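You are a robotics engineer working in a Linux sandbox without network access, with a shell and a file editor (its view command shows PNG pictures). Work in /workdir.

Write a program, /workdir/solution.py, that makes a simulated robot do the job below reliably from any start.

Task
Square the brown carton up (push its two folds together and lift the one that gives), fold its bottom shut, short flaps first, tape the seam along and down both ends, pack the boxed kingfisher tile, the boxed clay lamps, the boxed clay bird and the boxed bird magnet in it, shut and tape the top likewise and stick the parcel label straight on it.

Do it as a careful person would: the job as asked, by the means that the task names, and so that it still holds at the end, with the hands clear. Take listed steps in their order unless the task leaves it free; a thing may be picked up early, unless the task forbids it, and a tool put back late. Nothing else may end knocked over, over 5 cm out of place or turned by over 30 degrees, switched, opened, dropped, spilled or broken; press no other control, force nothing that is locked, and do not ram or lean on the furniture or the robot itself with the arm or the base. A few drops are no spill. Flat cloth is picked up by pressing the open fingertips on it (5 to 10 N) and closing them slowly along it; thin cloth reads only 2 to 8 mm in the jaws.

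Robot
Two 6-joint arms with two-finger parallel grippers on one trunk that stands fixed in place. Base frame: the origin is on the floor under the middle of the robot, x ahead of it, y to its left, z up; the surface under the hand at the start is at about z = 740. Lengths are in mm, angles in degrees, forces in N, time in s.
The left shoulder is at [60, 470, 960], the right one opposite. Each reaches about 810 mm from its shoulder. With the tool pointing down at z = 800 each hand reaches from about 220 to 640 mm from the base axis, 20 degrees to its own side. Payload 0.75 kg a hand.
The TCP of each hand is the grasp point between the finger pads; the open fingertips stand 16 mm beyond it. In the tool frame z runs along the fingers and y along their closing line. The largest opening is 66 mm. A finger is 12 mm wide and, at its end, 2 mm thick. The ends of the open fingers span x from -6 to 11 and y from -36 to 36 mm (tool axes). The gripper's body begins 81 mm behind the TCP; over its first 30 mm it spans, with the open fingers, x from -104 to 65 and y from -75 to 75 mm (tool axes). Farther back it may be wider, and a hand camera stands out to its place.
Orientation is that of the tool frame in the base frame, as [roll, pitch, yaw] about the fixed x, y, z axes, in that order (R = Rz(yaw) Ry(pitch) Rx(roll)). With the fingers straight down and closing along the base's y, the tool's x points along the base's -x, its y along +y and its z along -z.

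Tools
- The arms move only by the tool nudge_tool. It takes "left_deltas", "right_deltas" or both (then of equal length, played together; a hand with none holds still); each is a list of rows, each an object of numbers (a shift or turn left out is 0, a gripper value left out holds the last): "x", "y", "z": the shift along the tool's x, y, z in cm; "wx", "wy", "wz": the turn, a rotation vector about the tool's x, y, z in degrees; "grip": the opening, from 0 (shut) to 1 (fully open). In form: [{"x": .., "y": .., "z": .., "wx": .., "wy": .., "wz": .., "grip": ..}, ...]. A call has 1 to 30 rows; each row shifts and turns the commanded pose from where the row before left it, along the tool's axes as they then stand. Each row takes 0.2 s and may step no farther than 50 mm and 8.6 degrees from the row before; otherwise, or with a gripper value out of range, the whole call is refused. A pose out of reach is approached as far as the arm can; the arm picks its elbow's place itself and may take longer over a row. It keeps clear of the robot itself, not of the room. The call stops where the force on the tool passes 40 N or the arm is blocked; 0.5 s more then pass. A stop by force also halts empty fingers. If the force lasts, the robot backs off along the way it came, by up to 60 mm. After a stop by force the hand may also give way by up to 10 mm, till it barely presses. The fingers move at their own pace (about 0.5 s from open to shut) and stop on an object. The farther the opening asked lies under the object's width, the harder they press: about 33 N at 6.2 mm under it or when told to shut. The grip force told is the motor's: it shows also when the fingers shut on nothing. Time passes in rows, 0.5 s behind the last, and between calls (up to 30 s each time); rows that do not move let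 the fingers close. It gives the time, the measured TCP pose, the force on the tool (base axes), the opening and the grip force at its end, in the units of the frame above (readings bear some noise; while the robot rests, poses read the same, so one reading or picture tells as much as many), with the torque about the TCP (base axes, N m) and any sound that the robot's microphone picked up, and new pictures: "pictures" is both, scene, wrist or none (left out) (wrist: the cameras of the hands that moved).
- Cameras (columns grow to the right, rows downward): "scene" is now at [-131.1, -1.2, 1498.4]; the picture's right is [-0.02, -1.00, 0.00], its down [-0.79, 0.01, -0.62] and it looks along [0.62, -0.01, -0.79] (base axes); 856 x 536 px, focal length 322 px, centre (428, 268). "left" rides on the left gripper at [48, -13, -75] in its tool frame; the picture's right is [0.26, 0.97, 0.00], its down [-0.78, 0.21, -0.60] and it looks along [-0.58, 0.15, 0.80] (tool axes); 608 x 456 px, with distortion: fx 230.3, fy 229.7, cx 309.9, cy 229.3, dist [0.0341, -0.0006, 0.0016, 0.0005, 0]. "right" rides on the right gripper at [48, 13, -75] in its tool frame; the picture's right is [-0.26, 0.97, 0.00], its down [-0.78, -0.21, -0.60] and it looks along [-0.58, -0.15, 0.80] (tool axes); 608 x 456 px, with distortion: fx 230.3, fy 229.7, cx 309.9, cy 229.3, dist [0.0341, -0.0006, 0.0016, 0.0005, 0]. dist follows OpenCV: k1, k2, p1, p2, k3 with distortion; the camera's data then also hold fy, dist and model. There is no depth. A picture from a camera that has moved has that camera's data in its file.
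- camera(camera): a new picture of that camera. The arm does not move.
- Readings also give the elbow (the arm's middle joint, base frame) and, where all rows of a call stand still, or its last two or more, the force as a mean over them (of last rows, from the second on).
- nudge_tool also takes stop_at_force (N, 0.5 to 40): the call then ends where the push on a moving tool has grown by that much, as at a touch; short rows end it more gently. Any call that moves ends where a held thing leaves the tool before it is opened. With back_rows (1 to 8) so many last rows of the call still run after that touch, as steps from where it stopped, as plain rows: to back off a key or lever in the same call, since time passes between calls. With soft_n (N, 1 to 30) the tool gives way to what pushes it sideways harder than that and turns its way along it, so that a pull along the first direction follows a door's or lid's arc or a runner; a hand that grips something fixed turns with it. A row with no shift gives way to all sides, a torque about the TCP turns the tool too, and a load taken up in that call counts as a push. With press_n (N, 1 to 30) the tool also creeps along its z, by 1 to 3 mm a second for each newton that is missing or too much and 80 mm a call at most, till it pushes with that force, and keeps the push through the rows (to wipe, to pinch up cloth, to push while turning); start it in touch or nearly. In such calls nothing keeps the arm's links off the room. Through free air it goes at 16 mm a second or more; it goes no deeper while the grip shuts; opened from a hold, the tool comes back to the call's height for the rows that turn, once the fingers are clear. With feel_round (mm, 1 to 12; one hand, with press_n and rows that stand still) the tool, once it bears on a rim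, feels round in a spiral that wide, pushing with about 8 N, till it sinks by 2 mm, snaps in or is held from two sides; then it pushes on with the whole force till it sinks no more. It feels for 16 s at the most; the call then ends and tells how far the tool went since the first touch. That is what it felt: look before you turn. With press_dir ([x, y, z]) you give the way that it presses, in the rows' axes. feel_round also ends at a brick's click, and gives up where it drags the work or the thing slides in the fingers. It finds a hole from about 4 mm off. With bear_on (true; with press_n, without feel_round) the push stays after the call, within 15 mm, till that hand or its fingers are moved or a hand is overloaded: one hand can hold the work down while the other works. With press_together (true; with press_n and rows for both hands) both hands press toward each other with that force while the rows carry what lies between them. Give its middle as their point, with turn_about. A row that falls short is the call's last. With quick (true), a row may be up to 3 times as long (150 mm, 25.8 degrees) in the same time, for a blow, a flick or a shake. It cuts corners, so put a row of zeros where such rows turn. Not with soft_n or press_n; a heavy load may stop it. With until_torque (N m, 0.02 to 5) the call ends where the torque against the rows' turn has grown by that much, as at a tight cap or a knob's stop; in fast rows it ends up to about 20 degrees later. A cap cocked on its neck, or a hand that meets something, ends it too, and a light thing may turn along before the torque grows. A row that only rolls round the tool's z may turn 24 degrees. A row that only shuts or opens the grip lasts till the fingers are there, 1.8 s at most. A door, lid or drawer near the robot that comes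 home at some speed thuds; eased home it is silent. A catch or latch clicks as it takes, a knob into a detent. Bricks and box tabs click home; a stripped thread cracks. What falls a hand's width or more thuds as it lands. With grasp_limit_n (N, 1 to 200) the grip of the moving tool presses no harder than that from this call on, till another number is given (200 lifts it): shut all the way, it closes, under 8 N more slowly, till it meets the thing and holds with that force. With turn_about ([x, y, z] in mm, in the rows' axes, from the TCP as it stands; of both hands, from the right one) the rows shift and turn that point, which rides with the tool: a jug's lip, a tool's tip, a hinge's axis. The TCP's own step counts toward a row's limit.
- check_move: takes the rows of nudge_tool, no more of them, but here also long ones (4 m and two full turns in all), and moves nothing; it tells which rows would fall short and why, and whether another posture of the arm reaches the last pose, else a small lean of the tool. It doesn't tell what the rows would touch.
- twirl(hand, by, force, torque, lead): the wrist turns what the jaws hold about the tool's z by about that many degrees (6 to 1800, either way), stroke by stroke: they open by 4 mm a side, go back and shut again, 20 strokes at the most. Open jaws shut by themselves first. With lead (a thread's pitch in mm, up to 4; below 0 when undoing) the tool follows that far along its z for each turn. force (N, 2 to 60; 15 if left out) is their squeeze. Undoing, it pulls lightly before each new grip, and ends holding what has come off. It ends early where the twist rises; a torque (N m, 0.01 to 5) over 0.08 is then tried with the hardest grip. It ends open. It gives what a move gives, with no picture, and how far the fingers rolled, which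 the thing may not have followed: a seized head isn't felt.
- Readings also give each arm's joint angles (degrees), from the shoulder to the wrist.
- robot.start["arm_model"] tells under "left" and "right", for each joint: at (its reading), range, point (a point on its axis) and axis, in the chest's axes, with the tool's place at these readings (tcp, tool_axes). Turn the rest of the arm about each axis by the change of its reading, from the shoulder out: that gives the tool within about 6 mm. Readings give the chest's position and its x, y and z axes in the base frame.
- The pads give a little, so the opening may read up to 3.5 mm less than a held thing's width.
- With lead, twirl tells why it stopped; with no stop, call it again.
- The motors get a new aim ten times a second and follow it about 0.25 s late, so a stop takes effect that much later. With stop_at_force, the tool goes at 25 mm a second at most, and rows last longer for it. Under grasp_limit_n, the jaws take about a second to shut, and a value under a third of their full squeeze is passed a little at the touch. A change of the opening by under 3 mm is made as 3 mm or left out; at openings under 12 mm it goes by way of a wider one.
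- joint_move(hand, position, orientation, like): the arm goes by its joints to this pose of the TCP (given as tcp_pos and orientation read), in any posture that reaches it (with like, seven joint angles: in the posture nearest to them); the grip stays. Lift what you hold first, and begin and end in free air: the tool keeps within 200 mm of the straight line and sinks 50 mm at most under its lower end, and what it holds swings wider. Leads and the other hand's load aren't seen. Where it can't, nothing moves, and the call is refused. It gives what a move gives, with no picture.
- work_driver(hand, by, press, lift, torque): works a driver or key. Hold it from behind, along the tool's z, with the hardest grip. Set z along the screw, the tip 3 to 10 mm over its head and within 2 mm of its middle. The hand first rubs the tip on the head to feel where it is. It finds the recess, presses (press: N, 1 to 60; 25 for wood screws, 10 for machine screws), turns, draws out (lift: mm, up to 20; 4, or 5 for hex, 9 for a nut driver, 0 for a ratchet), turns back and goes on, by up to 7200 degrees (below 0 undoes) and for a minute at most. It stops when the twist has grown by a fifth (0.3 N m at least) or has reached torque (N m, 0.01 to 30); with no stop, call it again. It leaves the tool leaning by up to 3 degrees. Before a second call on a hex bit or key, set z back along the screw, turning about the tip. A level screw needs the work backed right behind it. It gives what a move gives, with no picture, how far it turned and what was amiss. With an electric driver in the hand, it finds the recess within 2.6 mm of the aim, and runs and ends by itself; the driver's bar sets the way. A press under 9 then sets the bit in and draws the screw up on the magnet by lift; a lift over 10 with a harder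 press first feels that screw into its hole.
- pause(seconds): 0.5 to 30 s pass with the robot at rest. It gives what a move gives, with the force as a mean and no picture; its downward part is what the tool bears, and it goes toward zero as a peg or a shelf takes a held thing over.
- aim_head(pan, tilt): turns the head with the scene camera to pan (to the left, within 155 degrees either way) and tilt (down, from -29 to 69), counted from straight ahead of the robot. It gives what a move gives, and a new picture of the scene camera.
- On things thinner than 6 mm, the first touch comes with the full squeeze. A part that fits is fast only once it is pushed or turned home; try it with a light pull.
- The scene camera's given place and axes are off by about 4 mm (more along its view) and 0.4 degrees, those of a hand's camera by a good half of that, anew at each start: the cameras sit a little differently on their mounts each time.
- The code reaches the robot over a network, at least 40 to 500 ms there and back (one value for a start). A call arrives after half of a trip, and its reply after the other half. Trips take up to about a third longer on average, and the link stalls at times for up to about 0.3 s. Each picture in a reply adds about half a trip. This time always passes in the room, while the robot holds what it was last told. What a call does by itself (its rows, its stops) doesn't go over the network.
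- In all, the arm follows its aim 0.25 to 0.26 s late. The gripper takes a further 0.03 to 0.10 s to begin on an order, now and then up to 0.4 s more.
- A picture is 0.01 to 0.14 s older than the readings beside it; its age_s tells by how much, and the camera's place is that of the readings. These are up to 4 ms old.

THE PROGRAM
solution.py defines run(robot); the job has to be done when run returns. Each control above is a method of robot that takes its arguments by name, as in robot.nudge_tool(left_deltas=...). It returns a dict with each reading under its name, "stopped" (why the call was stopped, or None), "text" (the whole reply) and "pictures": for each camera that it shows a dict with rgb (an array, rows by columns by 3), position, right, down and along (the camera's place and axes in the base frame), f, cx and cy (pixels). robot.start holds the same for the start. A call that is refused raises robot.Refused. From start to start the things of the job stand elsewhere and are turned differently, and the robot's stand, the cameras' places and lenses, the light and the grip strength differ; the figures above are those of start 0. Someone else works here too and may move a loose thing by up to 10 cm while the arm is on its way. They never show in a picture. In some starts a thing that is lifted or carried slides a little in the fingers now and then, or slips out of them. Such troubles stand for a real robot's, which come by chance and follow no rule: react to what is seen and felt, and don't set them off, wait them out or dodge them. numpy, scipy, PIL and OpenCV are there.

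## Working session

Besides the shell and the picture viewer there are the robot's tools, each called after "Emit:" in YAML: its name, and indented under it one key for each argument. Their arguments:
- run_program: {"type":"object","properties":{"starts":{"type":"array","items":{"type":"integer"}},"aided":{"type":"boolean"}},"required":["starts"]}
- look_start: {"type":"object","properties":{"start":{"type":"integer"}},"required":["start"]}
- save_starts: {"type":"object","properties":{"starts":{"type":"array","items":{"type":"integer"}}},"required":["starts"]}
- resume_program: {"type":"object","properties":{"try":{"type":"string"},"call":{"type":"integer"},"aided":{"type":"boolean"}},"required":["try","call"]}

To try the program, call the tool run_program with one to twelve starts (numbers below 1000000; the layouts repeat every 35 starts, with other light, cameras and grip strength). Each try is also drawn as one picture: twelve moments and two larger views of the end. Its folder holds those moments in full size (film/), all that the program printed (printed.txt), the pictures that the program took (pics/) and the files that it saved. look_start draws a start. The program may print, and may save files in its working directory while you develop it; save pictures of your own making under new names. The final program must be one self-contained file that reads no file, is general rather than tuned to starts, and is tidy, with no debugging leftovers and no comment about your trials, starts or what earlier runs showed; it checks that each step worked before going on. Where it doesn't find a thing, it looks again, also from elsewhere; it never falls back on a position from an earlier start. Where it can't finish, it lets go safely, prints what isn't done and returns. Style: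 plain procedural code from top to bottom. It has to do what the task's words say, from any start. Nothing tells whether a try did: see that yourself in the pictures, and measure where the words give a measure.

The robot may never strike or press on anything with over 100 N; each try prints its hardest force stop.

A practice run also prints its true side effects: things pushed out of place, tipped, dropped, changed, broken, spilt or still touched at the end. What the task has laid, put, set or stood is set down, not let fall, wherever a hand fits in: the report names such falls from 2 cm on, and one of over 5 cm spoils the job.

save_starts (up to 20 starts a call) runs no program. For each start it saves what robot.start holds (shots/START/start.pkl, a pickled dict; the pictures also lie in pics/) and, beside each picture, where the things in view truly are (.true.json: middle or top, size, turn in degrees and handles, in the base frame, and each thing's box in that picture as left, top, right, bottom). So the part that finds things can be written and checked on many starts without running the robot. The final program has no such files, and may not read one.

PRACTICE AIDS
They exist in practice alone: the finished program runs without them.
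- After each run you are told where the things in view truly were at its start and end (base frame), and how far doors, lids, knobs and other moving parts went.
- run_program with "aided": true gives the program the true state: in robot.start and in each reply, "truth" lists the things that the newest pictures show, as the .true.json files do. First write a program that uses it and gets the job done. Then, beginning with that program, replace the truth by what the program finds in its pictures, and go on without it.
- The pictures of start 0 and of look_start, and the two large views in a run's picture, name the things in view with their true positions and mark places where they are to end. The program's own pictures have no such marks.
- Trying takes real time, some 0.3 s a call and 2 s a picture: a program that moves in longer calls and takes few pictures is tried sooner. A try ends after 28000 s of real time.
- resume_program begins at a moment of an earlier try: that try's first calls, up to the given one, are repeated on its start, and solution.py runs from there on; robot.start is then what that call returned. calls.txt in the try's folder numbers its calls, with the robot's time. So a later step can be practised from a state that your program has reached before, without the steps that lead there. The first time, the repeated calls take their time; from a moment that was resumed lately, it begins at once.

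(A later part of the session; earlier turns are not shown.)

```bash
cd /workdir; sed -n 470,909p src/e_steps.py
```

```text
def roll_carton(stance):
    """Roll the carton a quarter turn away from the robot: most of it in the air, the rest over its edge."""
    box, first = NOW.box, stance == "on its side"
    before, after = (118.75, 78.5) if first else (78.5, 60.0)  # the hands' height over the table
    goal = np.r_[roll_place()[0] if first else work_place()[0], roll_place()[1], TABLE]

    def stations():
        start = box.middle - lid()[2] * 7.75 * (not first)
        way = [(start + Z * before, box.az, 35), (start + Z * (before + 15), box.az, 35)]
        for roll, gap in ((18, 8), (35, 8), (52, 8), (70, 1), (80, 0), (90, -4)):
            share, landed = min(roll / 52, 1), max(roll, 70)
            place = start + (goal - X * (before - before * sin(landed) + after * cos(landed)) - start) * share
            way.append((place + Z * (before * cos(roll) + after * sin(roll) + gap), box.az + (-90 - box.az) * share, 35 - min(roll, 75)))
        return way

    options = [(sway, tilt) for tilt in ((28, 35, 42, 48) if first else (42, 48, 36, 54)) for sway in (0, -8, 8, -15, 15)]
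    carry_clasped(stations, options, vars(carton_state(goal[:2] + [7.75 * first, 0], -90, stance)), 10)
    find_carton()


# ---------------------------------------------------------------- the tape gun

def grip_gun(axes, middle):
    """Note how the gun lies in the right hand."""
    NOW.held = SimpleNamespace(axes=axes, middle=middle)
    ARM["right"].load_at, ARM["right"].push_at = middle + axes @ GUN_WEIGHT_AT, middle + axes @ GUN_ROLLER


def gun_pitch():
    """The angle by which the gun's head has sunk from the tool's x toward its z."""
    return azimuth(NOW.held.axes[[0, 2], 0])


def pivot_gun_to(pitch):
    """Note that the gun has turned between the pads."""
    change = rot_y(gun_pitch() - pitch)
    grip_gun(change @ NOW.held.axes, change @ NOW.held.middle)


def gun_at(point, axes, own):
    return at(point, axes @ NOW.held.axes.T, NOW.held.middle + NOW.held.axes @ own)


def gun_over_board(up):
    return gun_at(NOW.gun.middle + Z * up - X * min(up, 50) * 0.2, rot_z(NOW.gun.az), np.zeros(3))


def gun_way_round():
    """Poses that lead the gun from over its place to where it hangs beside the carton."""
    level = rot_y(-49) @ np.diag([1, -1, -1.0])
    return [(np.array(place, float), rot_z(az) @ rot_y(dip) @ level.T)
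            for place, az, dip in ((np.r_[NOW.gun.middle[:2] - [38, 17], 1000], -10, 40), ([400, -250, 1060], -80, 50), ([440, -230, 1090], -148, 75))]


def hanging(rise):
    """The right arm's joint angles with the gun hanging and the fingers rising by an angle."""
    return posture("right", (np.array([490, -220, 1110.0]), tool(rot_z(30) @ X * cos(rise) + Z * sin(rise), x=-Z)))


def take_gun():
    """Take the gun by its handle, and let it swing in a light grip till it stands square to the fingers."""
    arm, axes = ARM["right"], rot_y(-47) @ np.diag([1, -1, -1.0])
    grip_gun(axes, -axes @ GUN_GRIP)
    arm.push_at = np.zeros(3)

    def hover():
        high = [q for q in inverse("right", gun_over_board(120)) if q[4] > 0]
        if not high:
            raise Failed("the gun is out of reach")
        if np.linalg.norm(aim("right")[0] - gun_over_board(55)[0]) > 25:
            travel(right=high[0], grip={"right": 42})
        go(right=gun_over_board(55))

    close_in(hover, find_gun)
    go(right=[gun_over_board(35), gun_over_board(0)], speed=45)
    settle("right", own=np.zeros(3), within=1.5)
    jaws(right=0)
    if not 17 < opening("right") < 28:
        raise Failed("the right hand missed the gun")
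    arm.holds, arm.load, NOW.gun_place = "gun", GUN_WEIGHT, NOW.gun_place or pose_of(NOW.gun)
    go(right=shifted("right", Z * 70), speed=50)
    pivot_gun_to(49)
    go(right=[shifted("right", Z * 70)] + gun_way_round())
    rise = 12
    swing(right=hanging(rise))
    for _ in range(4):
        jaws(8, right=0)
        call("pause", seconds=2)
        jaws(right=0)
        pivot_gun_to(22 - rise if rise == 12 else 3)
        find_held_gun()
        if gun_pitch() < 6:
            break
        rise = min(rise + gun_pitch() - 2, 45)
        swing(right=hanging(rise))


def return_gun():
    """Let the gun swing back to how it was taken, and lay it where it lay."""
    note(NOW.gun, NOW.gun_place)
    if gun_pitch() < 40:
        swing(right=hanging(0))
        jaws(8, right=0)
        swing(right=hanging(-30))
        go(right=forward("right", hanging(-72)), spin=25)
        jaws(right=0)
        pivot_gun_to(49)
        go(right=gun_way_round()[::-1], rest=0)
    go(right=gun_over_board(120))
    find_held_gun()
    go(right=gun_over_board(25))
    ARM["right"].load = 1.5
    go(right=gun_over_board(-1), speed=40)
    jaws(right=42)
    ARM["right"].holds, ARM["right"].load, NOW.gun_place = None, 0.0, None
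    go(right=[gun_over_board(55), gun_over_board(135)])


def hold_flaps():
    """Press both long flaps down with the open left fingers, toward the near end of the seam."""
    def route(tilt):
        top, e, _ = lid()
        return [at(top - e * 55 + Z * up, leaning(-e, tilt)) for up in (90, 55, 25, 0)]

    def hover():
        _, first, tilt = roomiest("left", (35, 45, 28), route, 10)
        travel(left=first, grip={"left": 66})
        return tilt

    ARM["left"].push_at = TIP
    poses = route(close_in(hover, find_carton, 10))
    go(left=poses[:2])
    go(left=poses[2], speed=40)
    go(left=poses[3], speed=30, push={"left": -Z * 15})
    NOW.box.flaps[:] = 90


def rolling(along, up, lean):
    """The right hand's pose with the roller at a place along the seam and over the top, and the handle leaning ahead."""
    top, e, m = lid()
    return gun_at(top - e * along + Z * up - m, turn(m * -lean) @ np.column_stack([-Z, e, -m]), GUN_ROLLER)


def roll(*places, push=(0, 0), **options):
    """Lead the roller through places with a push (ahead, up). The left hand bears against it."""
    e = lid()[1]
    go(aim("left"), [rolling(*place) for place in places], push={"left": e * push[0] * 0.4 - Z * 16, "right": -e * push[0] + Z * push[1]}, **options)


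def roll_on_wall(side, places):
    """Press the roller on an end wall and lead it through places (up, lean). It sinks as far as the gun pries the jaws."""
    def lessened(up, lean):
        """A lean at which the arm can still lift the gun, and hand and gun clear what stands round them."""
        p, rotation = rolling(along, up, lean)
        hub, butt = p + (NOW.held.middle + np.array([GUN_HUB, GUN_BUTT]) @ NOW.held.axes.T) @ rotation.T
        spare = min(GUN_REACH - np.linalg.norm((p - SHOULDER["right"])[:2]), hub[2] - BOARD - 61, before_card(butt) - 22,
                    room("right", [(p, rotation)], loose_points())[0] - 13)
        return lessened(up, lean - side * 2) if spare < 0 and abs(lean) > 50 else (up, lean)

    along, snug = side * (LONG + 13.75), opening("right")
    places = [lessened(*place) for place in places]
    log("leans", *["%.0f" % lean for _, lean in places])  # DEV
    roll((along + side * 10, *places[0]), speed=100)
    settle("right", own=ARM["right"].push_at)
    roll((along, *places[0]), push=(-side * 6, 0), speed=30, rest=3)
    for push, (up, lean) in zip((9, 10, 10, 10), places + places[-1:]):
        roll((along, up + 10 * np.clip(opening("right") - snug, 0, 2.5), lean), push=(-side * push, -side * 1.5), speed=25)
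    roll((along + side * 3, *places[-1]), speed=25)


def lay_tape():
    """Roll the tape up one end, along the seam and down the other end, and cut it."""
    wall, roller = LONG + 13.75, ARM["right"].push_at
    roll((-wall - 50, 60, -15), (-wall - 40, 10, -40), speed=100)
    watch_taping()
    roll_on_wall(-1, [(-44, -66), (-26, -68), (-8, -70)])
    roll((-wall - 3, -4, -30), speed=60, rest=0)
    roll((-wall - 2, 22, -30), speed=35)
    watch_taping()
    for along in (-92, -72, -52):
        roll((along - 15, 28, -25), (along, 26, -5), speed=60)
        roll((along, 12, -3), push=(0, -7), speed=40)
        if np.linalg.norm(miss("right", roller)) < 11:
            break
    roll((-10, 12, -3), push=(0, -7), speed=40)
    if np.linalg.norm(miss("right", roller)) > 20:
        raise Failed("the roller did not run along the seam")

    top, e, m = lid()
    aside = leaning(rot_z(35) @ m, 40, -90)
    go(left=shifted("left", Z * 30), push={"left": 0 * Z}, speed=60)
    ARM["left"].push_at = own = finger_back("left")
    go(left=[at(top + m * 85 - e * 50 + Z * 40, aside, own), at(top + m * 55 + Z * 12, aside, own)], grip={"left": 0})
    go(left=at(top + m * 55, aside, own), push={"left": -Z * 16}, speed=40)
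    watch_taping()

    roll((97, 12, -3), push=(0, -7), speed=40)
    roll((97, 20, -3), speed=40)
    roll((wall + 4, 18, 30), speed=60)
    watch_taping()
    high = max(45, PLATFORM[1] + 93 - top[2])
    roll_on_wall(1, [(up, min(78, 10.6 + np.degrees(np.arccos((high - up) / 182.6)))) for up in (-8, -26, -44)])
    roll(*[(wall + 1 + max(0, 24.5 * cos(lean) - 10.5 * sin(lean) - 12), -48, lean) for lean in (45, 36, 28, 20)], speed=25, spin=20)
    NOW.box.taped = True
    roll((wall + 40, -40, 30), (wall + 50, 50, 10), (0, 70, 0), speed=90)
    go(left=shifted("left", Z * 30), push={"left": 0 * Z}, speed=60)
    go(left=shifted("left", Z * 40 + m * 50 + Y * 60))


def tape_seam(place):
    """Tape the folded flaps, put the gun back, turn the carton square at a place, and look the tape over.

    The roller presses best on the end where it begins, so if the other end has stayed bare the carton is turned round.
    """
    box = NOW.box
    for passes_left in (2, 1, 0):
        if not box.taped:
            shift_carton(*tape_place(), 0.4)
            hold_flaps()
            take_gun()
            lay_tape()
            return_gun()
            find_carton()
        shift_carton(place, -90)
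        last_end, seam, first_end = taped_parts()
        if last_end and seam and first_end:
            return
        if seam and not passes_left:
            NOW.flaws.append("tape both ends of a seam")
            return
        box.taped = False
        if first_end and not last_end:
            turn_round()
    raise Failed("the tape does not cover the seam")


# ---------------------------------------------------------------- the goods

def plan_setting(name, grip):
    """How to set a good into the carton with a grip (fingertips and tool axes, in the good's axes); None if out of reach."""
    size, (along, across), (top, e, m) = NOW.goods[name].size, GOODS[name].place, lid()
    walls, floor, options = dotted(carton_faces(NOW.box)), np.r_[(top + e * along + m * across)[:2], TABLE + (7 if along else 3.5)], []
    for flip, roll, pitch in itertools.product((90, -90), (0, 7, 13), (0, 8, -8, 16, -16)):
        axes = turn(m * -roll * np.sign(along)) @ turn(e * pitch) @ rot_z(NOW.box.az + flip)
        rest = at(floor + Z * (2 + np.abs(axes[2]) @ size / 2) + axes @ grip[0], axes @ grip[1])
        options.append((min(hand_clearance(rest, size[1] + 7, walls), 6) - (roll + abs(pitch)) / 8, rest, flip))
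    inward = -unit(e * along + m * across)
    for _, rest, flip in sorted(options, key=lambda item: -item[0])[:12]:
        poses = [(rest[0] + Z * up + inward * off, rest[1]) for up, off in ((170, 28), (55, 12), (0, 0))]
        spare, first = room("left", poses)
        if spare > 6:
            return SimpleNamespace(poses=poses, first=first, middle=floor + Z * size[2] / 2, az=NOW.box.az + flip)
    return None


def toward_left_shoulder(point):
    return (SHOULDER["left"] - point) * [1, 1, 0]


def taking(good, grip):
    """The poses over a good and at it."""
    point, way = good.middle + rot_z(good.az) @ grip[0], toward_left_shoulder(good.middle)
    back = unit(way) * np.interp(np.linalg.norm(way), [520, 580], [0, 30])
    return [at(point + over, rot_z(good.az) @ grip[1]) for over in (Z * 140 + back, Z * 50, 0)]


def draw_nearer(good):
    """Drag a good that lies too far off toward the left shoulder, under the fingertips."""
    way, ARM["left"].push_at = unit(toward_left_shoulder(good.middle)), TIP
    poses = [at(good.middle + way * back + Z * (good.size[2] / 2 + up), leaning(way, 45, 90)) for back, up in ((25, 120), (0, 20), (0, 0), (70, 0), (70, 120))]
    travel(left=roomiest("left", [0], lambda _: poses)[1], grip={"left": 0})
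    go(left=poses[1])
    go(left=poses[2], speed=30, push={"left": -Z * 5})
    go(left=poses[3], speed=40, push={"left": way * 2 - Z * 5})
    go(left=poses[4], push={"left": 0 * Z})
    good.middle = good.middle + way * 70


def plan_taking(name):
    """The grip for a good, the opening to take it with and the joint angles to begin at; None if it is out of reach."""
    good, (_, width, height), options = NOW.goods[name], NOW.goods[name].size, []
    others, carton = loose_points(name), dotted(carton_faces(NOW.box), 10)
    for flip, tilt, shift, depth, spare in itertools.product((0, 180), (0, 14, -14, 28, -28), (0, 10, -10), (min(height - 9, 20), 12), (20, 10)):
        grip = np.array([shift, 0, height / 2 - depth]), rot_z(flip) @ rot_y(tilt) @ np.diag([-1, 1, -1.0])
        pose, wide = taking(good, grip)[2], min(66, width + spare)
        if margin(posture("left", pose)) > 6:
            clear = min([hand_clearance(pose, wide, others), 4] + [hand_clearance((pose[0] + Z * up, pose[1]), wide, carton) - 4 for up in (0, 40, 80)])
            merit = clear * 2 - abs(tilt) / 4 - abs(shift) / 6 + depth / 3 + (wide - width) / 3
            options.append((merit, grip, wide, clear))
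    for _, grip, wide, clear in sorted(options, key=lambda item: -item[0]):
        spare, first = room("left", taking(good, grip))
        if spare > 5 and plan_setting(name, grip):
            log("take", name, "clear %.0f" % clear)  # DEV
            return grip, wide, first
    return None


def take_good(name):
    """Lift a good, and note the grip on it."""
    def hover():
        plan = plan_taking(name)
        while plan is None and np.linalg.norm(toward_left_shoulder(good.middle)) > 560:
            draw_nearer(good)
            plan = plan_taking(name)
        if plan is None:
            raise OutOfReach("the " + name + " is out of reach")
        (grip, wide, first), ARM["left"].push_at = plan, np.zeros(3)
        travel(first, lookout("right", lid()[0]), grip={"left": wide, "right": 66})
        go(left=taking(good, grip)[1])
        ARM["left"].taken = first, taking(good, grip)[2]
        return grip

    good = NOW.goods[name]
    good.grip = close_in(hover, lambda: find_good(name))
    poses = taking(good, good.grip)
    go(left=(poses[2][0] + Z * (good.size[2] / 2 - good.grip[0][2] + 8), poses[2][1]), speed=80)
    settle("left")
    go(left=poses[2], speed=30)
    if miss("left")[2] > 5:
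        raise Failed("a finger landed on the " + name)
    settle("left")
    jaws(12, left=0)
    if not holds_good(name):
        raise Failed("the left hand missed the " + name)
    ARM["left"].holds = name
    go(left=poses[1::-1], speed=110)


def set_good(name):
    """See how a good lies in the fingers, and set it down in the carton."""
    def hover():
        plan = plan_setting(name, good.grip)
        if plan is None:
            raise OutOfReach("the " + name + " cannot be set into the carton")
        travel(plan.first, lookout("right", lid()[0]))
        return plan

    good = NOW.goods[name]
    close_in(hover, lambda: max(find_carton(movable=["right"]), find_held_good(name)), 12)
    plan = hover()
    go(left=plan.poses[1], speed=100)
    settle("left")
    go(left=plan.poses[2], speed=40)
    jaws(left=good.size[1] + 7)
    ARM["left"].holds, good.middle, good.az = None, plan.middle, plan.az
    go(left=plan.poses[1::-1], speed=100)
    find_packed(name)


def pack(name):
    """Bring a good into the carton from wherever it is."""
    if ARM["left"].holds is None and not in_carton(NOW.goods[name].middle):
        within_reach(take_good, name)
    if ARM["left"].holds:
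        within_reach(set_good, name)
    if not in_carton(NOW.goods[name].middle):
        raise Failed("the " + name + " is not in the carton")
    NOW.packed[name] = NOW.goods.pop(name)


# ---------------------------------------------------------------- the label

def take_label():
    """Pinch the end that the feeder holds out and draw the label off."""
    def pose(option, back, up):
        along = rot_z(NOW.label.az) @ X
        return at(NOW.label.middle - along * (38 + back) + Z * up, tool(along * cos(option[0]) - Z * sin(option[0]), y=option[1] * Z))

    def route(option):
        return [pose(option, *place) for place in ((45, 35), (45, 0), (0, 0), (95, 32))]

    def hover():
        poses, first, NOW.pinch = roomiest("right", [(pitch, side) for pitch in (30, 38, 45, 52, 60, 24) for side in (-1, 1)], route, 14)
        travel(right=first, grip={"right": 8 + 38 * sin(NOW.pinch[0])})
        go(right=poses[1])
        ARM["right"].taken = first, poses[2]

    ARM["right"].push_at = TIP
    close_in(hover, find_label)
    poses = route(NOW.pinch)
    go(right=poses[1])
    settle("right")
    go(right=poses[2], speed=40)
    settle("right")
    jaws(20, right=0)
    ARM["right"].holds = "label"
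    go(right=poses[3], speed=45)
    swing(right=np.clip(nearest("right", pose(NOW.pinch, 100, 170), ARM["right"].q), JOINT_LOW + 5, JOINT_HIGH - 5))


def stick_label():
    """Lay the label lengthwise on the near half of the top, far end first, and press it on."""
    def place():
        top, e, m = lid()
        return top - m * 32, e

    def laying(pitch, twist=0, aside=0):
        middle, e = place()
        e = rot_z(twist) @ e
        middle, rotation = middle - cross(Z, e) * aside, tool(-e * cos(pitch) - Z * sin(pitch), y=NOW.pinch[1] * Z)
        arc = [(pitch + 12, 45)] + [(a, 0) for a in np.linspace(pitch + 12, 0, 4)]
        poses = [at(middle - e * (57 - 99 * cos(a)) + Z * (max(99 * sin(a) + 3, 3 + 14 * sin(pitch)) + up), rotation) for a, up in arc]
        return poses + [at(middle + e * back + Z * up, rotation) for back, up in ((52, 6), (85, 6), (130, 60))]

    def dab(along, up):
        middle, e = place()
        return at(middle - e * along + Z * up, leaning(-e, 30))

    def press(along):
        go(left=[dab(along, 14)], push={"left": 0 * Z}, speed=80, rest=0)
        go(left=dab(along, 0), push={"left": -Z * 7}, speed=30, rest=4)

    def release():
        go(left=shifted("left", Z * 14), push={"left": 0 * Z}, speed=60, rest=0)

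    def hover():
        _, first, pitch = roomiest("right", (30, 38, 45), laying, 10)
        travel(room("left", [dab(110, 90), dab(43, 0)])[1], first, grip={"left": 46})
        return pitch

    ARM["left"].push_at = TIP
    pitch = close_in(hover, lambda: find_carton(movable=["left"]), 10)
    poses = laying(pitch, *find_held_label())
    go(right=poses[0])
    settle("right")
    go(right=poses[1:5], speed=45)
    press(43)
    release()
    press(12)
    jaws(right=8)
    ARM["right"].holds = None
    go(right=poses[5:7], speed=30)
    go(right=poses[7])
    for along in (-16, -44):
        release()
        press(along)
    release()
    go(left=dab(110, 90))
```

```bash
cd /workdir; cat src/f_run.py src/c_scene.py; cat dev/aided.py dev/rep.py dev/h.py; cat solution.py
```

```text
# ---------------------------------------------------------------- the job

def square_up():
    if NOW.box.stance == "sleeve":
        pinned = NOW.box.shear < 10
        if pinned:
            open_carton()
        stand_carton(pinned)


def turn_over():
    if NOW.box.stance == "bottom up":
        roll_carton("on its side")
    if NOW.box.stance == "on its side":
        roll_carton("upright")
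    if NOW.box.stance != "upright":
        raise Failed("the carton did not turn over")


def open_top():
    if min(NOW.box.flaps[:2]) > -20:
        shift_carton(pack_place(), -90, 0.6)
    within_reach(splay_flaps)


def label_parcel():
    if ARM["right"].holds is None:
        take_label()
    stick_label()


def check_label():
    if not label_is_straight():
        NOW.flaws.append("stick the label on straight")


def recover():
    """After a mishap: see what the hands still hold, draw them clear, put the gun back, and find the things again."""
    left, right, tips = ARM["left"], ARM["right"], {hand: where(hand, TIP) for hand in HANDS}
    good = left.holds if left.holds and not holds_good(left.holds) else None
    gun = right.holds == "gun" and opening("right") < 15
    for hand, lost in zip(HANDS, (good, gun)):
        if lost:
            ARM[hand].holds, ARM[hand].load = None, 0.0
        if ARM[hand].holds is None and opening(hand) > 1:
            jaws(**{hand: opening(hand) + 20})
    rise(*HANDS)
    if right.holds == "gun":
        return_gun()
    if good:
        find_fallen(good, tips["left"])
    if gun:
        find_fallen_gun(tips["right"])
    if hasattr(NOW, "goods"):
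        find_carton_anew([hand for hand in HANDS if ARM[hand].holds is None])


def attempt(step, *arguments):
    """Do a step. If it goes wrong, recover and take it up from what is seen then."""
    for tries_left in (3, 2, 1, 0):
        try:
            return step(*arguments)
        except Failed as reason:
            log("MISHAP", reason);trouble()  # DEV
            if not tries_left:
                raise
            recover()


def let_go():
    """Lay what the hands hold back where it was taken."""
    for hand in HANDS:
        try:
            rise(hand)
            if ARM[hand].holds == "gun":
                return_gun()
            elif ARM[hand].holds:
                over, there = ARM[hand].taken
                travel(**{hand: over})
                go(**{hand: there}, speed=50)
                jaws(**{hand: opening(hand) + 10})
                rise(hand)
        except Failed as reason:
            print("The", hand, "hand could not be cleared:", reason)


JOB = ([("find the things", lambda: find_all(survey())), ("square the carton up", square_up), ("fold the bottom shut", fold_flaps),
        ("tape the bottom", lambda: tape_seam(roll_place())), ("turn the carton over", turn_over), ("open the top", open_top)]
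       + [("pack the boxed " + name, pack, name) for name in GOODS]
       + [("fold the top shut", fold_flaps), ("tape the top", lambda: tape_seam(work_place())), ("stick the label on", label_parcel),
          ("look the label over", check_label)])


def run(robot):
    wake(robot)
    NOW.flaws, undone = [], [name for name, *_ in JOB]
    try:
        for name, *step in JOB:
            attempt(*step)
            undone.remove(name)
    except Failed as reason:
        print("Stopped:", reason)
        let_go()
    if NOW.flaws + undone:
        print("Not done:", ", ".join(NOW.flaws + undone))


# ---------------------------------------------------------------- the things

LONG, WIDE, FLAP = 106.75, 76.75, 76.0  # from the carton's middle to its walls' middle planes; a flap's length
STANCES = {"sleeve": (True, 78.5, 0), "bottom up": (False, 126.5, 0),  # lying, height of the middle, angle of the far flaps
           "on its side": (True, 78.5, 90), "upright": (False, 52.25, 90)}
GUN_GRIP, GUN_ROLLER = np.array([-38, -17, -9.0]), np.array([141.5, -50.5, 0])  # gun axes: x to its head, z up as it lies
GUN_HUB, GUN_BUTT = np.array([39, 7.5, 0]), np.array([-153, -17, 0.0])
GUN_WEIGHT, GUN_WEIGHT_AT = 3.8, np.array([15, -7, 0.0])
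GUN_REACH = 682  # farther from the shoulder, the arm cannot lift the gun
BOARD, BOARD_BESIDE_LABEL = TABLE + 12, 201  # its top; from the middle of the label on the feeder to its left edge
FOLD_EDGE = 8.6  # height of the flat carton's right fold over the table
GOODS = {"kingfisher tile": SimpleNamespace(size=(85, 54, 26), colour="teal", place=(-60, 0)),  # place: along and across the carton
         "clay lamps": SimpleNamespace(size=(96, 50, 30), colour="red", place=(62, 0)),
         "clay bird": SimpleNamespace(size=(62, 42, 36), colour="yellow", place=(0, -35)),
         "bird magnet": SimpleNamespace(size=(58, 46, 22), colour="white", place=(0, 35))}


def carton_state(place, az, stance, shear=90.0):
    """The carton over a place. Its long side e heads to az; flaps: right, left, far, near, 90 when shut."""
    return SimpleNamespace(middle=np.r_[place[:2], TABLE], az=az, stance=stance, shear=shear, flaps=np.zeros(4), taped=False)


def sleeve():
    """Of the lying carton: the middle of the wall on the table, the way to its right and the way from the robot."""
    e = rot_z(NOW.box.az) @ X
    return NOW.box.middle, e, cross(Z, e)


def lid():
    """Of the standing carton: the middle of its shut top, the way along the seam and the way across."""
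    middle, e, m = sleeve()
    return middle + Z * (STANCES[NOW.box.stance][1] + 52.25), e, m


def carton_faces(box):
    """The corners of the four walls, the four near flaps and the four far flaps."""
    lying, height, far = STANCES[box.stance]
    side = 2 * WIDE * np.array([cos(box.shear), sin(box.shear), 0])
    a = -X * LONG - (Y * WIDE if lying else side / 2)
    b = a + 2 * X * LONG
    walls, flaps = [], [[], []]
    for k, (p, q) in enumerate(((b, b + side), (a + side, a), (b + side, a + side), (a, b))):
        along, hinge = unit(q - p), 46.5 if k < 2 else 50.5
        walls.append([p - Z * hinge, q - Z * hinge, q + Z * hinge, p + Z * hinge])
        for found, end, angle in zip(flaps, (Z, -Z), (box.flaps[k], far)):
            base, reach = [p + along * 3 + end * hinge, q - along * 3 + end * hinge], FLAP * (end * cos(angle) + cross(Z, along) * sin(angle))
            found.append(base + [base[1] + reach, base[0] + reach])
    return np.array(walls + flaps[0] + flaps[1]) @ (rot_z(box.az) @ turn(X * 90 * lying)).T + box.middle + Z * height


def good_state(name, place, az, way=0):
    """A good resting at a place on its bottom, top, side or end, with its sizes as it lies."""
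    length, width, height = GOODS[name].size
    size = np.array([(length, width, height), (length, width, height), (length, height, width), (width, height, length)][way], float)
    return SimpleNamespace(middle=place + Z * size[2] / 2, az=az, way=way, size=size, colour=GOODS[name].colour)


def good_faces(good):
    """The corners of a good's top and of its four sides."""
    ring = np.array([[1, 1], [-1, 1], [-1, -1], [1, -1], [1, 1]])
    faces = [[[*p, 1] for p in ring[:4]]] + [[[*p, -1], [*q, -1], [*q, 1], [*p, 1]] for p, q in zip(ring, ring[1:])]
    return np.array(faces) * good.size / 2 @ rot_z(good.az).T + good.middle


def oblong(x0, x1, y0, y1, z):
    return np.array([[x0, y0, z], [x1, y0, z], [x1, y1, z], [x0, y1, z]], float)


def disc(x, y, z, radius):
    return np.array([[x + radius * cos(a), y + radius * sin(a), z] for a in range(0, 360, 18)])


def dotted(faces, step=7):
    """Points all over four-cornered faces."""
    points = []
    for a, b, _, d in faces:
        u, v = [np.linspace(0, 1, 2 + int(np.linalg.norm(corner - a) / step)) for corner in (b, d)]
        points.append((a + u[:, None, None] * (b - a) + v[:, None] * (d - a)).reshape(-1, 3))
    return np.vstack(points)


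def loose_points(but=None):
    """Points all over the gun, the feeder and the goods on the table."""
    gun = np.vstack([disc(39, 7.5, 28, radius) for radius in (20, 40, 55)] + [disc(143.5, -52.5, 25, 14), dotted([oblong(-151, -22, -27, -7, 15)])])
    feeder = dotted([oblong(-25, 86, -59, 59, 0), oblong(-57, -25, -38, 38, 0)], 12)
    tools = [(NOW.label, feeder)] + [(NOW.gun, gun)] * (ARM["right"].holds != "gun")
    return np.vstack([thing.middle + points @ rot_z(thing.az).T for thing, points in tools]
                     + [dotted(good_faces(good)) for name, good in NOW.goods.items() if name != but])


def before_card(point):
    """How far a point stays in front of the instruction card, which leans back from behind the carton's first place."""
    return (NOW.origin[0] + 205 - point[0]) * cos(30) + (point[2] - TABLE) * sin(30)


def off_board(point):
    """How far a point lies to the left of the board that carries the gun and the feeder."""
    return (point - NOW.board[0]) @ NOW.board[1][:, 1]


def obstacles():
    """Blocks to keep clear of: the low things on the table, the instruction card, the carton."""
    axes = rot_z(NOW.box.az)
    corners = carton_faces(NOW.box).reshape(-1, 3) @ axes
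    low, high = corners.min(0), corners.max(0) + Z * 30 * (ARM["left"].holds is not None)
    return [(np.array([0, 0, TABLE]), np.eye(3), np.array([2000, 2000, 95])),
            (np.r_[NOW.origin + [400, -75], TABLE], np.eye(3), np.array([200, 320, 270])),
            (axes @ (low + high) / 2, axes, (high - low) / 2)]


def work_place():
    """A free place between the boards, where the flat carton lay, that both hands reach well."""
    x, y = NOW.origin
    return np.array([max(x - 115, 355), np.clip(20, y - 150, y + 8)])


def roll_place():
    """Where the low hands pass between the things on either side."""
    return np.array([max(NOW.origin[0] - 92, 360), NOW.origin[1] - 8])


def pack_place():
    """As far from the goods as the left hand reaches."""
    return np.array([work_place()[0], np.clip(0, NOW.origin[1] - 150, NOW.origin[1] - 5)])


def tape_place():
    """The place, clear of both boards, and the heading at which the carton turns its side to the right shoulder."""
    x, y = NOW.origin
    place = np.array([max(np.interp(y, [150, 190], [386, 355]), x - 108), min(0, y - 8)])
    while True:
        az = azimuth(place - SHOULDER["right"][:2]) - 91
        if off_board(np.r_[place, TABLE] + rot_z(az) @ [LONG, -WIDE, 0]) > 9:
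            return place, az
        place[1] += 1
exec(open('/workdir/dev/h.py').read());exec(open('/workdir/dev/rep.py').read())
import traceback
NAMES='survey stand foldB tapeB roll splay pack0 pack1 pack2 pack3 foldT tapeT label check'.split()
def steps(first='survey',last='check'):
    J=JOB;NOW.flaws=[]
    for n,(_,*step) in list(zip(NAMES,J))[NAMES.index(first):NAMES.index(last)+1]:
        try: attempt(*step)
        except Exception as x:
            print('FAILED in',n,'call',NOW.n,repr(x),[(a.name,a.lineno) for a in traceback.extract_tb(x.__traceback__)][-4:]);peek();return
        ck(n)
    print('FLAWS' if NOW.flaws else 'ALL OK',NOW.flaws)
# dev reports: compare vision with truth (if aided), dump views for offline work
import inspect
def log(*a):
    with open('log.txt','a') as f: print('%3d'%NOW.n,*a,file=f)
def dump(kind,V,**extra):
    out=[]
    for i,v in enumerate(V):
        f='v%03d_%d_%s.png'%(NOW.n,i,v.name);cv2.imwrite(f,v.rgb[:,:,::-1]);w=SimpleNamespace(**{k:x for k,x in vars(v).items() if k not in('hsv','free','layers')});w.rgb=f;out.append(w)
    with open('looks.pkl','ab') as f: pickle.dump(dict(n=NOW.n,kind=kind,views=out,truth=copy.deepcopy(NOW.T),prior=copy.deepcopy({k:getattr(NOW,k,None) for k in('box','gun','held','packed','goods','label','origin','pinch')}),**extra),f)
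def fresh(n):
    t=NOW.T.get(n);return t if t and t['n']>NOW.n-4 else None
def report(thing,match=None):
    st=[f.function for f in inspect.stack()[1:4]];who=[f for f in st if f.startswith(('find_','check_','watch_'))][0]
    if match is None:
        sh=lambda n:n[13:].replace(' bottom flap','B').replace(' top flap','T').replace('front','f').replace('back','b').replace('left','l').replace('right','r').replace(' wall','W')
        return log('   flaps',thing.flaps,' '.join('%s=%.0f'%(sh(n),t['now']) for n,t in sorted(NOW.T.items()) if 'now' in t and fresh(n) and abs(t['now'])>1.5 and n[13:] not in('back wall','right wall')))
    (p,R),q=match;az=azimuth(R[:,0]);name=None
    if hasattr(thing,'stance'): name='brown carton'
    else:
        c=[(np.linalg.norm(np.array(t['centre'])-p),n) for n,t in NOW.T.items() if 'centre' in t and n.startswith(('boxed','blue tape','parcel')) or n=='brown carton']
        if c: name=min(c)[1]
    t=NOW.T.get(name);err=''
    if t:
        c=np.array(t['centre'],float)
        if getattr(thing,'stance','') in('bottom up','upright'): m=rot_z(t['yaw']+90)@X;c=min((c+s*m*WIDE for s in(1,-1)),key=lambda x:np.linalg.norm((x-p)[:2]))
        err='%s err %s %.1f tilt %.0f%s'%(name[-6:],(p-c)[:2],wrap(az-t['yaw'],90),t['tilt'],'' if fresh(name) else ' stale')
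    log(who,getattr(thing,'stance',''),'sh%d'%thing.shear if hasattr(thing,'shear') else '','w %.2f (%.2f)'%(worth(match),q[0]),'at',p[:2].astype(int),'%.0f'%az,'moved',(p-thing.middle)[:2].round().astype(int),'%.0f'%wrap(az-thing.az),err)
    if who!='find_all': dump(who,NOW.views,thing=copy.deepcopy(thing),match=match)
def report_gun(found):
    s='';T=fresh('blue tape gun')
    if T:
        p,R=where('right');w=R.T@(np.array(T['centre'])-np.array(T['handles'][0]));s='true %.1f'%azimuth(w[[0,2]])
    log('held gun w %.2f pitch %.1f'%(found,gun_pitch()),s,'grip',-NOW.held.axes.T@NOW.held.middle,'g',opening('right'));dump('held gun',NOW.views)
def report_good(name,grip,seen,found):
    log('held',name,'w %.2f'%found,'slid',seen[0]-grip[0],turn_of(grip[1].T@seen[1]),'g',opening('left'));dump('held good',NOW.views,name=name,grip=list(grip))
def report_label(match,across,off):
    t=fresh('parcel label');p,R=where('right');log('held label w %.2f twist %.1f aside %.1f'%(worth(match),np.degrees(np.arcsin(match[0][1][:,0]@across)),off@across),'err',t and (match[0][0]-np.array(t['centre']),t['yaw'],t['tilt']),'box az %.1f'%NOW.box.az);dump('held label',NOW.views)
def trouble():
    import traceback
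    x=sys.exc_info()[1];print('\n%d MISHAP'%NOW.n,x,[(a.name,a.lineno) for a in traceback.extract_tb(x.__traceback__) if 'e_steps' in a.filename][-2:])
_find_all=find_all
def find_all(views):
    dump('survey',views);log('calib px %.2f n %d'%(NOW.calibration[0],len(NOW.calibration[1])),[NOW.error[h][6:] for h in HANDS]);NOW.calibration=None;_find_all(views)
# dev harness: loads src/*.py into this namespace, logs calls, saves state for resume
import glob as _g, pickle, os, sys, time, copy
for _f in sorted(_g.glob('/workdir/src/*.py')): exec(compile(open(_f).read(),_f,'exec'))
np.set_printoptions(precision=1,suppress=True,linewidth=220)
_call=call;_play=play
VERB=[False]
def _save():
    d={k:v for k,v in NOW.__dict__.items() if k not in('robot','views')}
    with open('states.pkl','ab') as f: pickle.dump((NOW.n,d,ARM),f)
def call(name,**k):
    r=_call(name,**k);NOW.n+=1
    for t in r.get('truth',[]) or []: NOW.T[t['name']]=dict(t,n=NOW.n)
    NOW.read.pop('truth',None)
    if 'out of reach' in r['text']: print('%3d'%NOW.n,'SHORT',[l for l in r['text'].split('\n') if 'out of reach' in l])
    if 'sound' in r['text'].lower() and VERB[0]: print([l for l in r['text'].split('\n') if 'sound' in l.lower()])
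    if r.get('stopped'): print('%3d'%NOW.n,'STOPPED',r['stopped'][:150])
    if name!='nudge_tool': _save()
    return r
def play(paths,**k):
    ok=_play(paths,**k);_save()
    if VERB[0]: print('%3d'%NOW.n,' | '.join('%s tip %s miss %s F %s g %.1f'%(h[0],where(h,ARM[h].push_at),miss(h,ARM[h].push_at),force(h),opening(h)) for h in paths))
    return ok
_jaws=jaws
def jaws(*a,**k):
    _jaws(*a,**k);_save()
def begin(robot,resume=None):
    wake(robot);NOW.n=0;NOW.T={t['name']:dict(t,n=0) for t in robot.start.get('truth',[]) or []}
    NOW.read.pop('truth',None);NOW.read.pop('arm_model',None)
    if resume:
        f=open('/workdir/runs/%s/states.pkl'%resume[0],'rb');got=None
        try:
            while True:
                d=pickle.load(f)
                if d[0]==resume[1]: got=d
        except EOFError: pass
        NOW.__dict__.update(got[1]);ARM.update(got[2]);_save()
        for a in ARM.values(): a.__dict__.setdefault('holds',None)
        NOW.box.__dict__.setdefault('taped',False)
        if not hasattr(NOW,'board'): NOW.board=NOW.label.middle+rot_z(NOW.label.az)@Y*201,rot_z(NOW.label.az)
        for k,v in dict(edge_height=8.6,gun_place=None,packed={},flaws=[]).items(): NOW.__dict__.setdefault(k,v)
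        for k,g in list(getattr(NOW,'goods',{}).items()):
            if not hasattr(g,'way'): NOW.goods[k]=good_state(k,np.r_[g.middle[:2],BOARD],g.az)
def ck(name=''):
    _save();print('%s:%d'%(name,NOW.n),end=' ');log('== CK',name,'t',NOW.read['time'])
def peek(cam='scene'):
    r=call('camera',camera=cam);T=r.get('truth',[]) or []
    sh=lambda n:n.replace('brown carton ','').replace(' bottom flap','B').replace(' top flap','T').replace('front','f').replace('back','b').replace('left','l').replace('right','r').replace(' wall','W')
    print('%3d'%NOW.n,'LOOK',cam[0],' '.join('%s=%g'%(sh(t['name']),t['now']) for t in sorted(T,key=lambda t:t['name']) if 'now' in t and abs(t['now'])>0.5),*['C %s yaw %g tilt %g'%(np.array(t['centre']).astype(int),t['yaw'],t['tilt']) for t in T if t['name']=='brown carton'])
    return r['pictures'][cam]
def known(st):
    off={1:([-.17,-.18,.33,.58,-.76,-2.51],[-.28,.16,-.02,.76,-.75,1.62]),7:([.23,-.41,.49,.01,-2.1,-2.93],[-.73,.25,-.22,1.34,-.15,-.79])}[st]
    for h,o in zip(HANDS,off): ARM[h].offset=np.array(o);rebase(h)
exec(open('/workdir/dev/aided.py').read())
def run(robot):
    begin(robot);steps()
```

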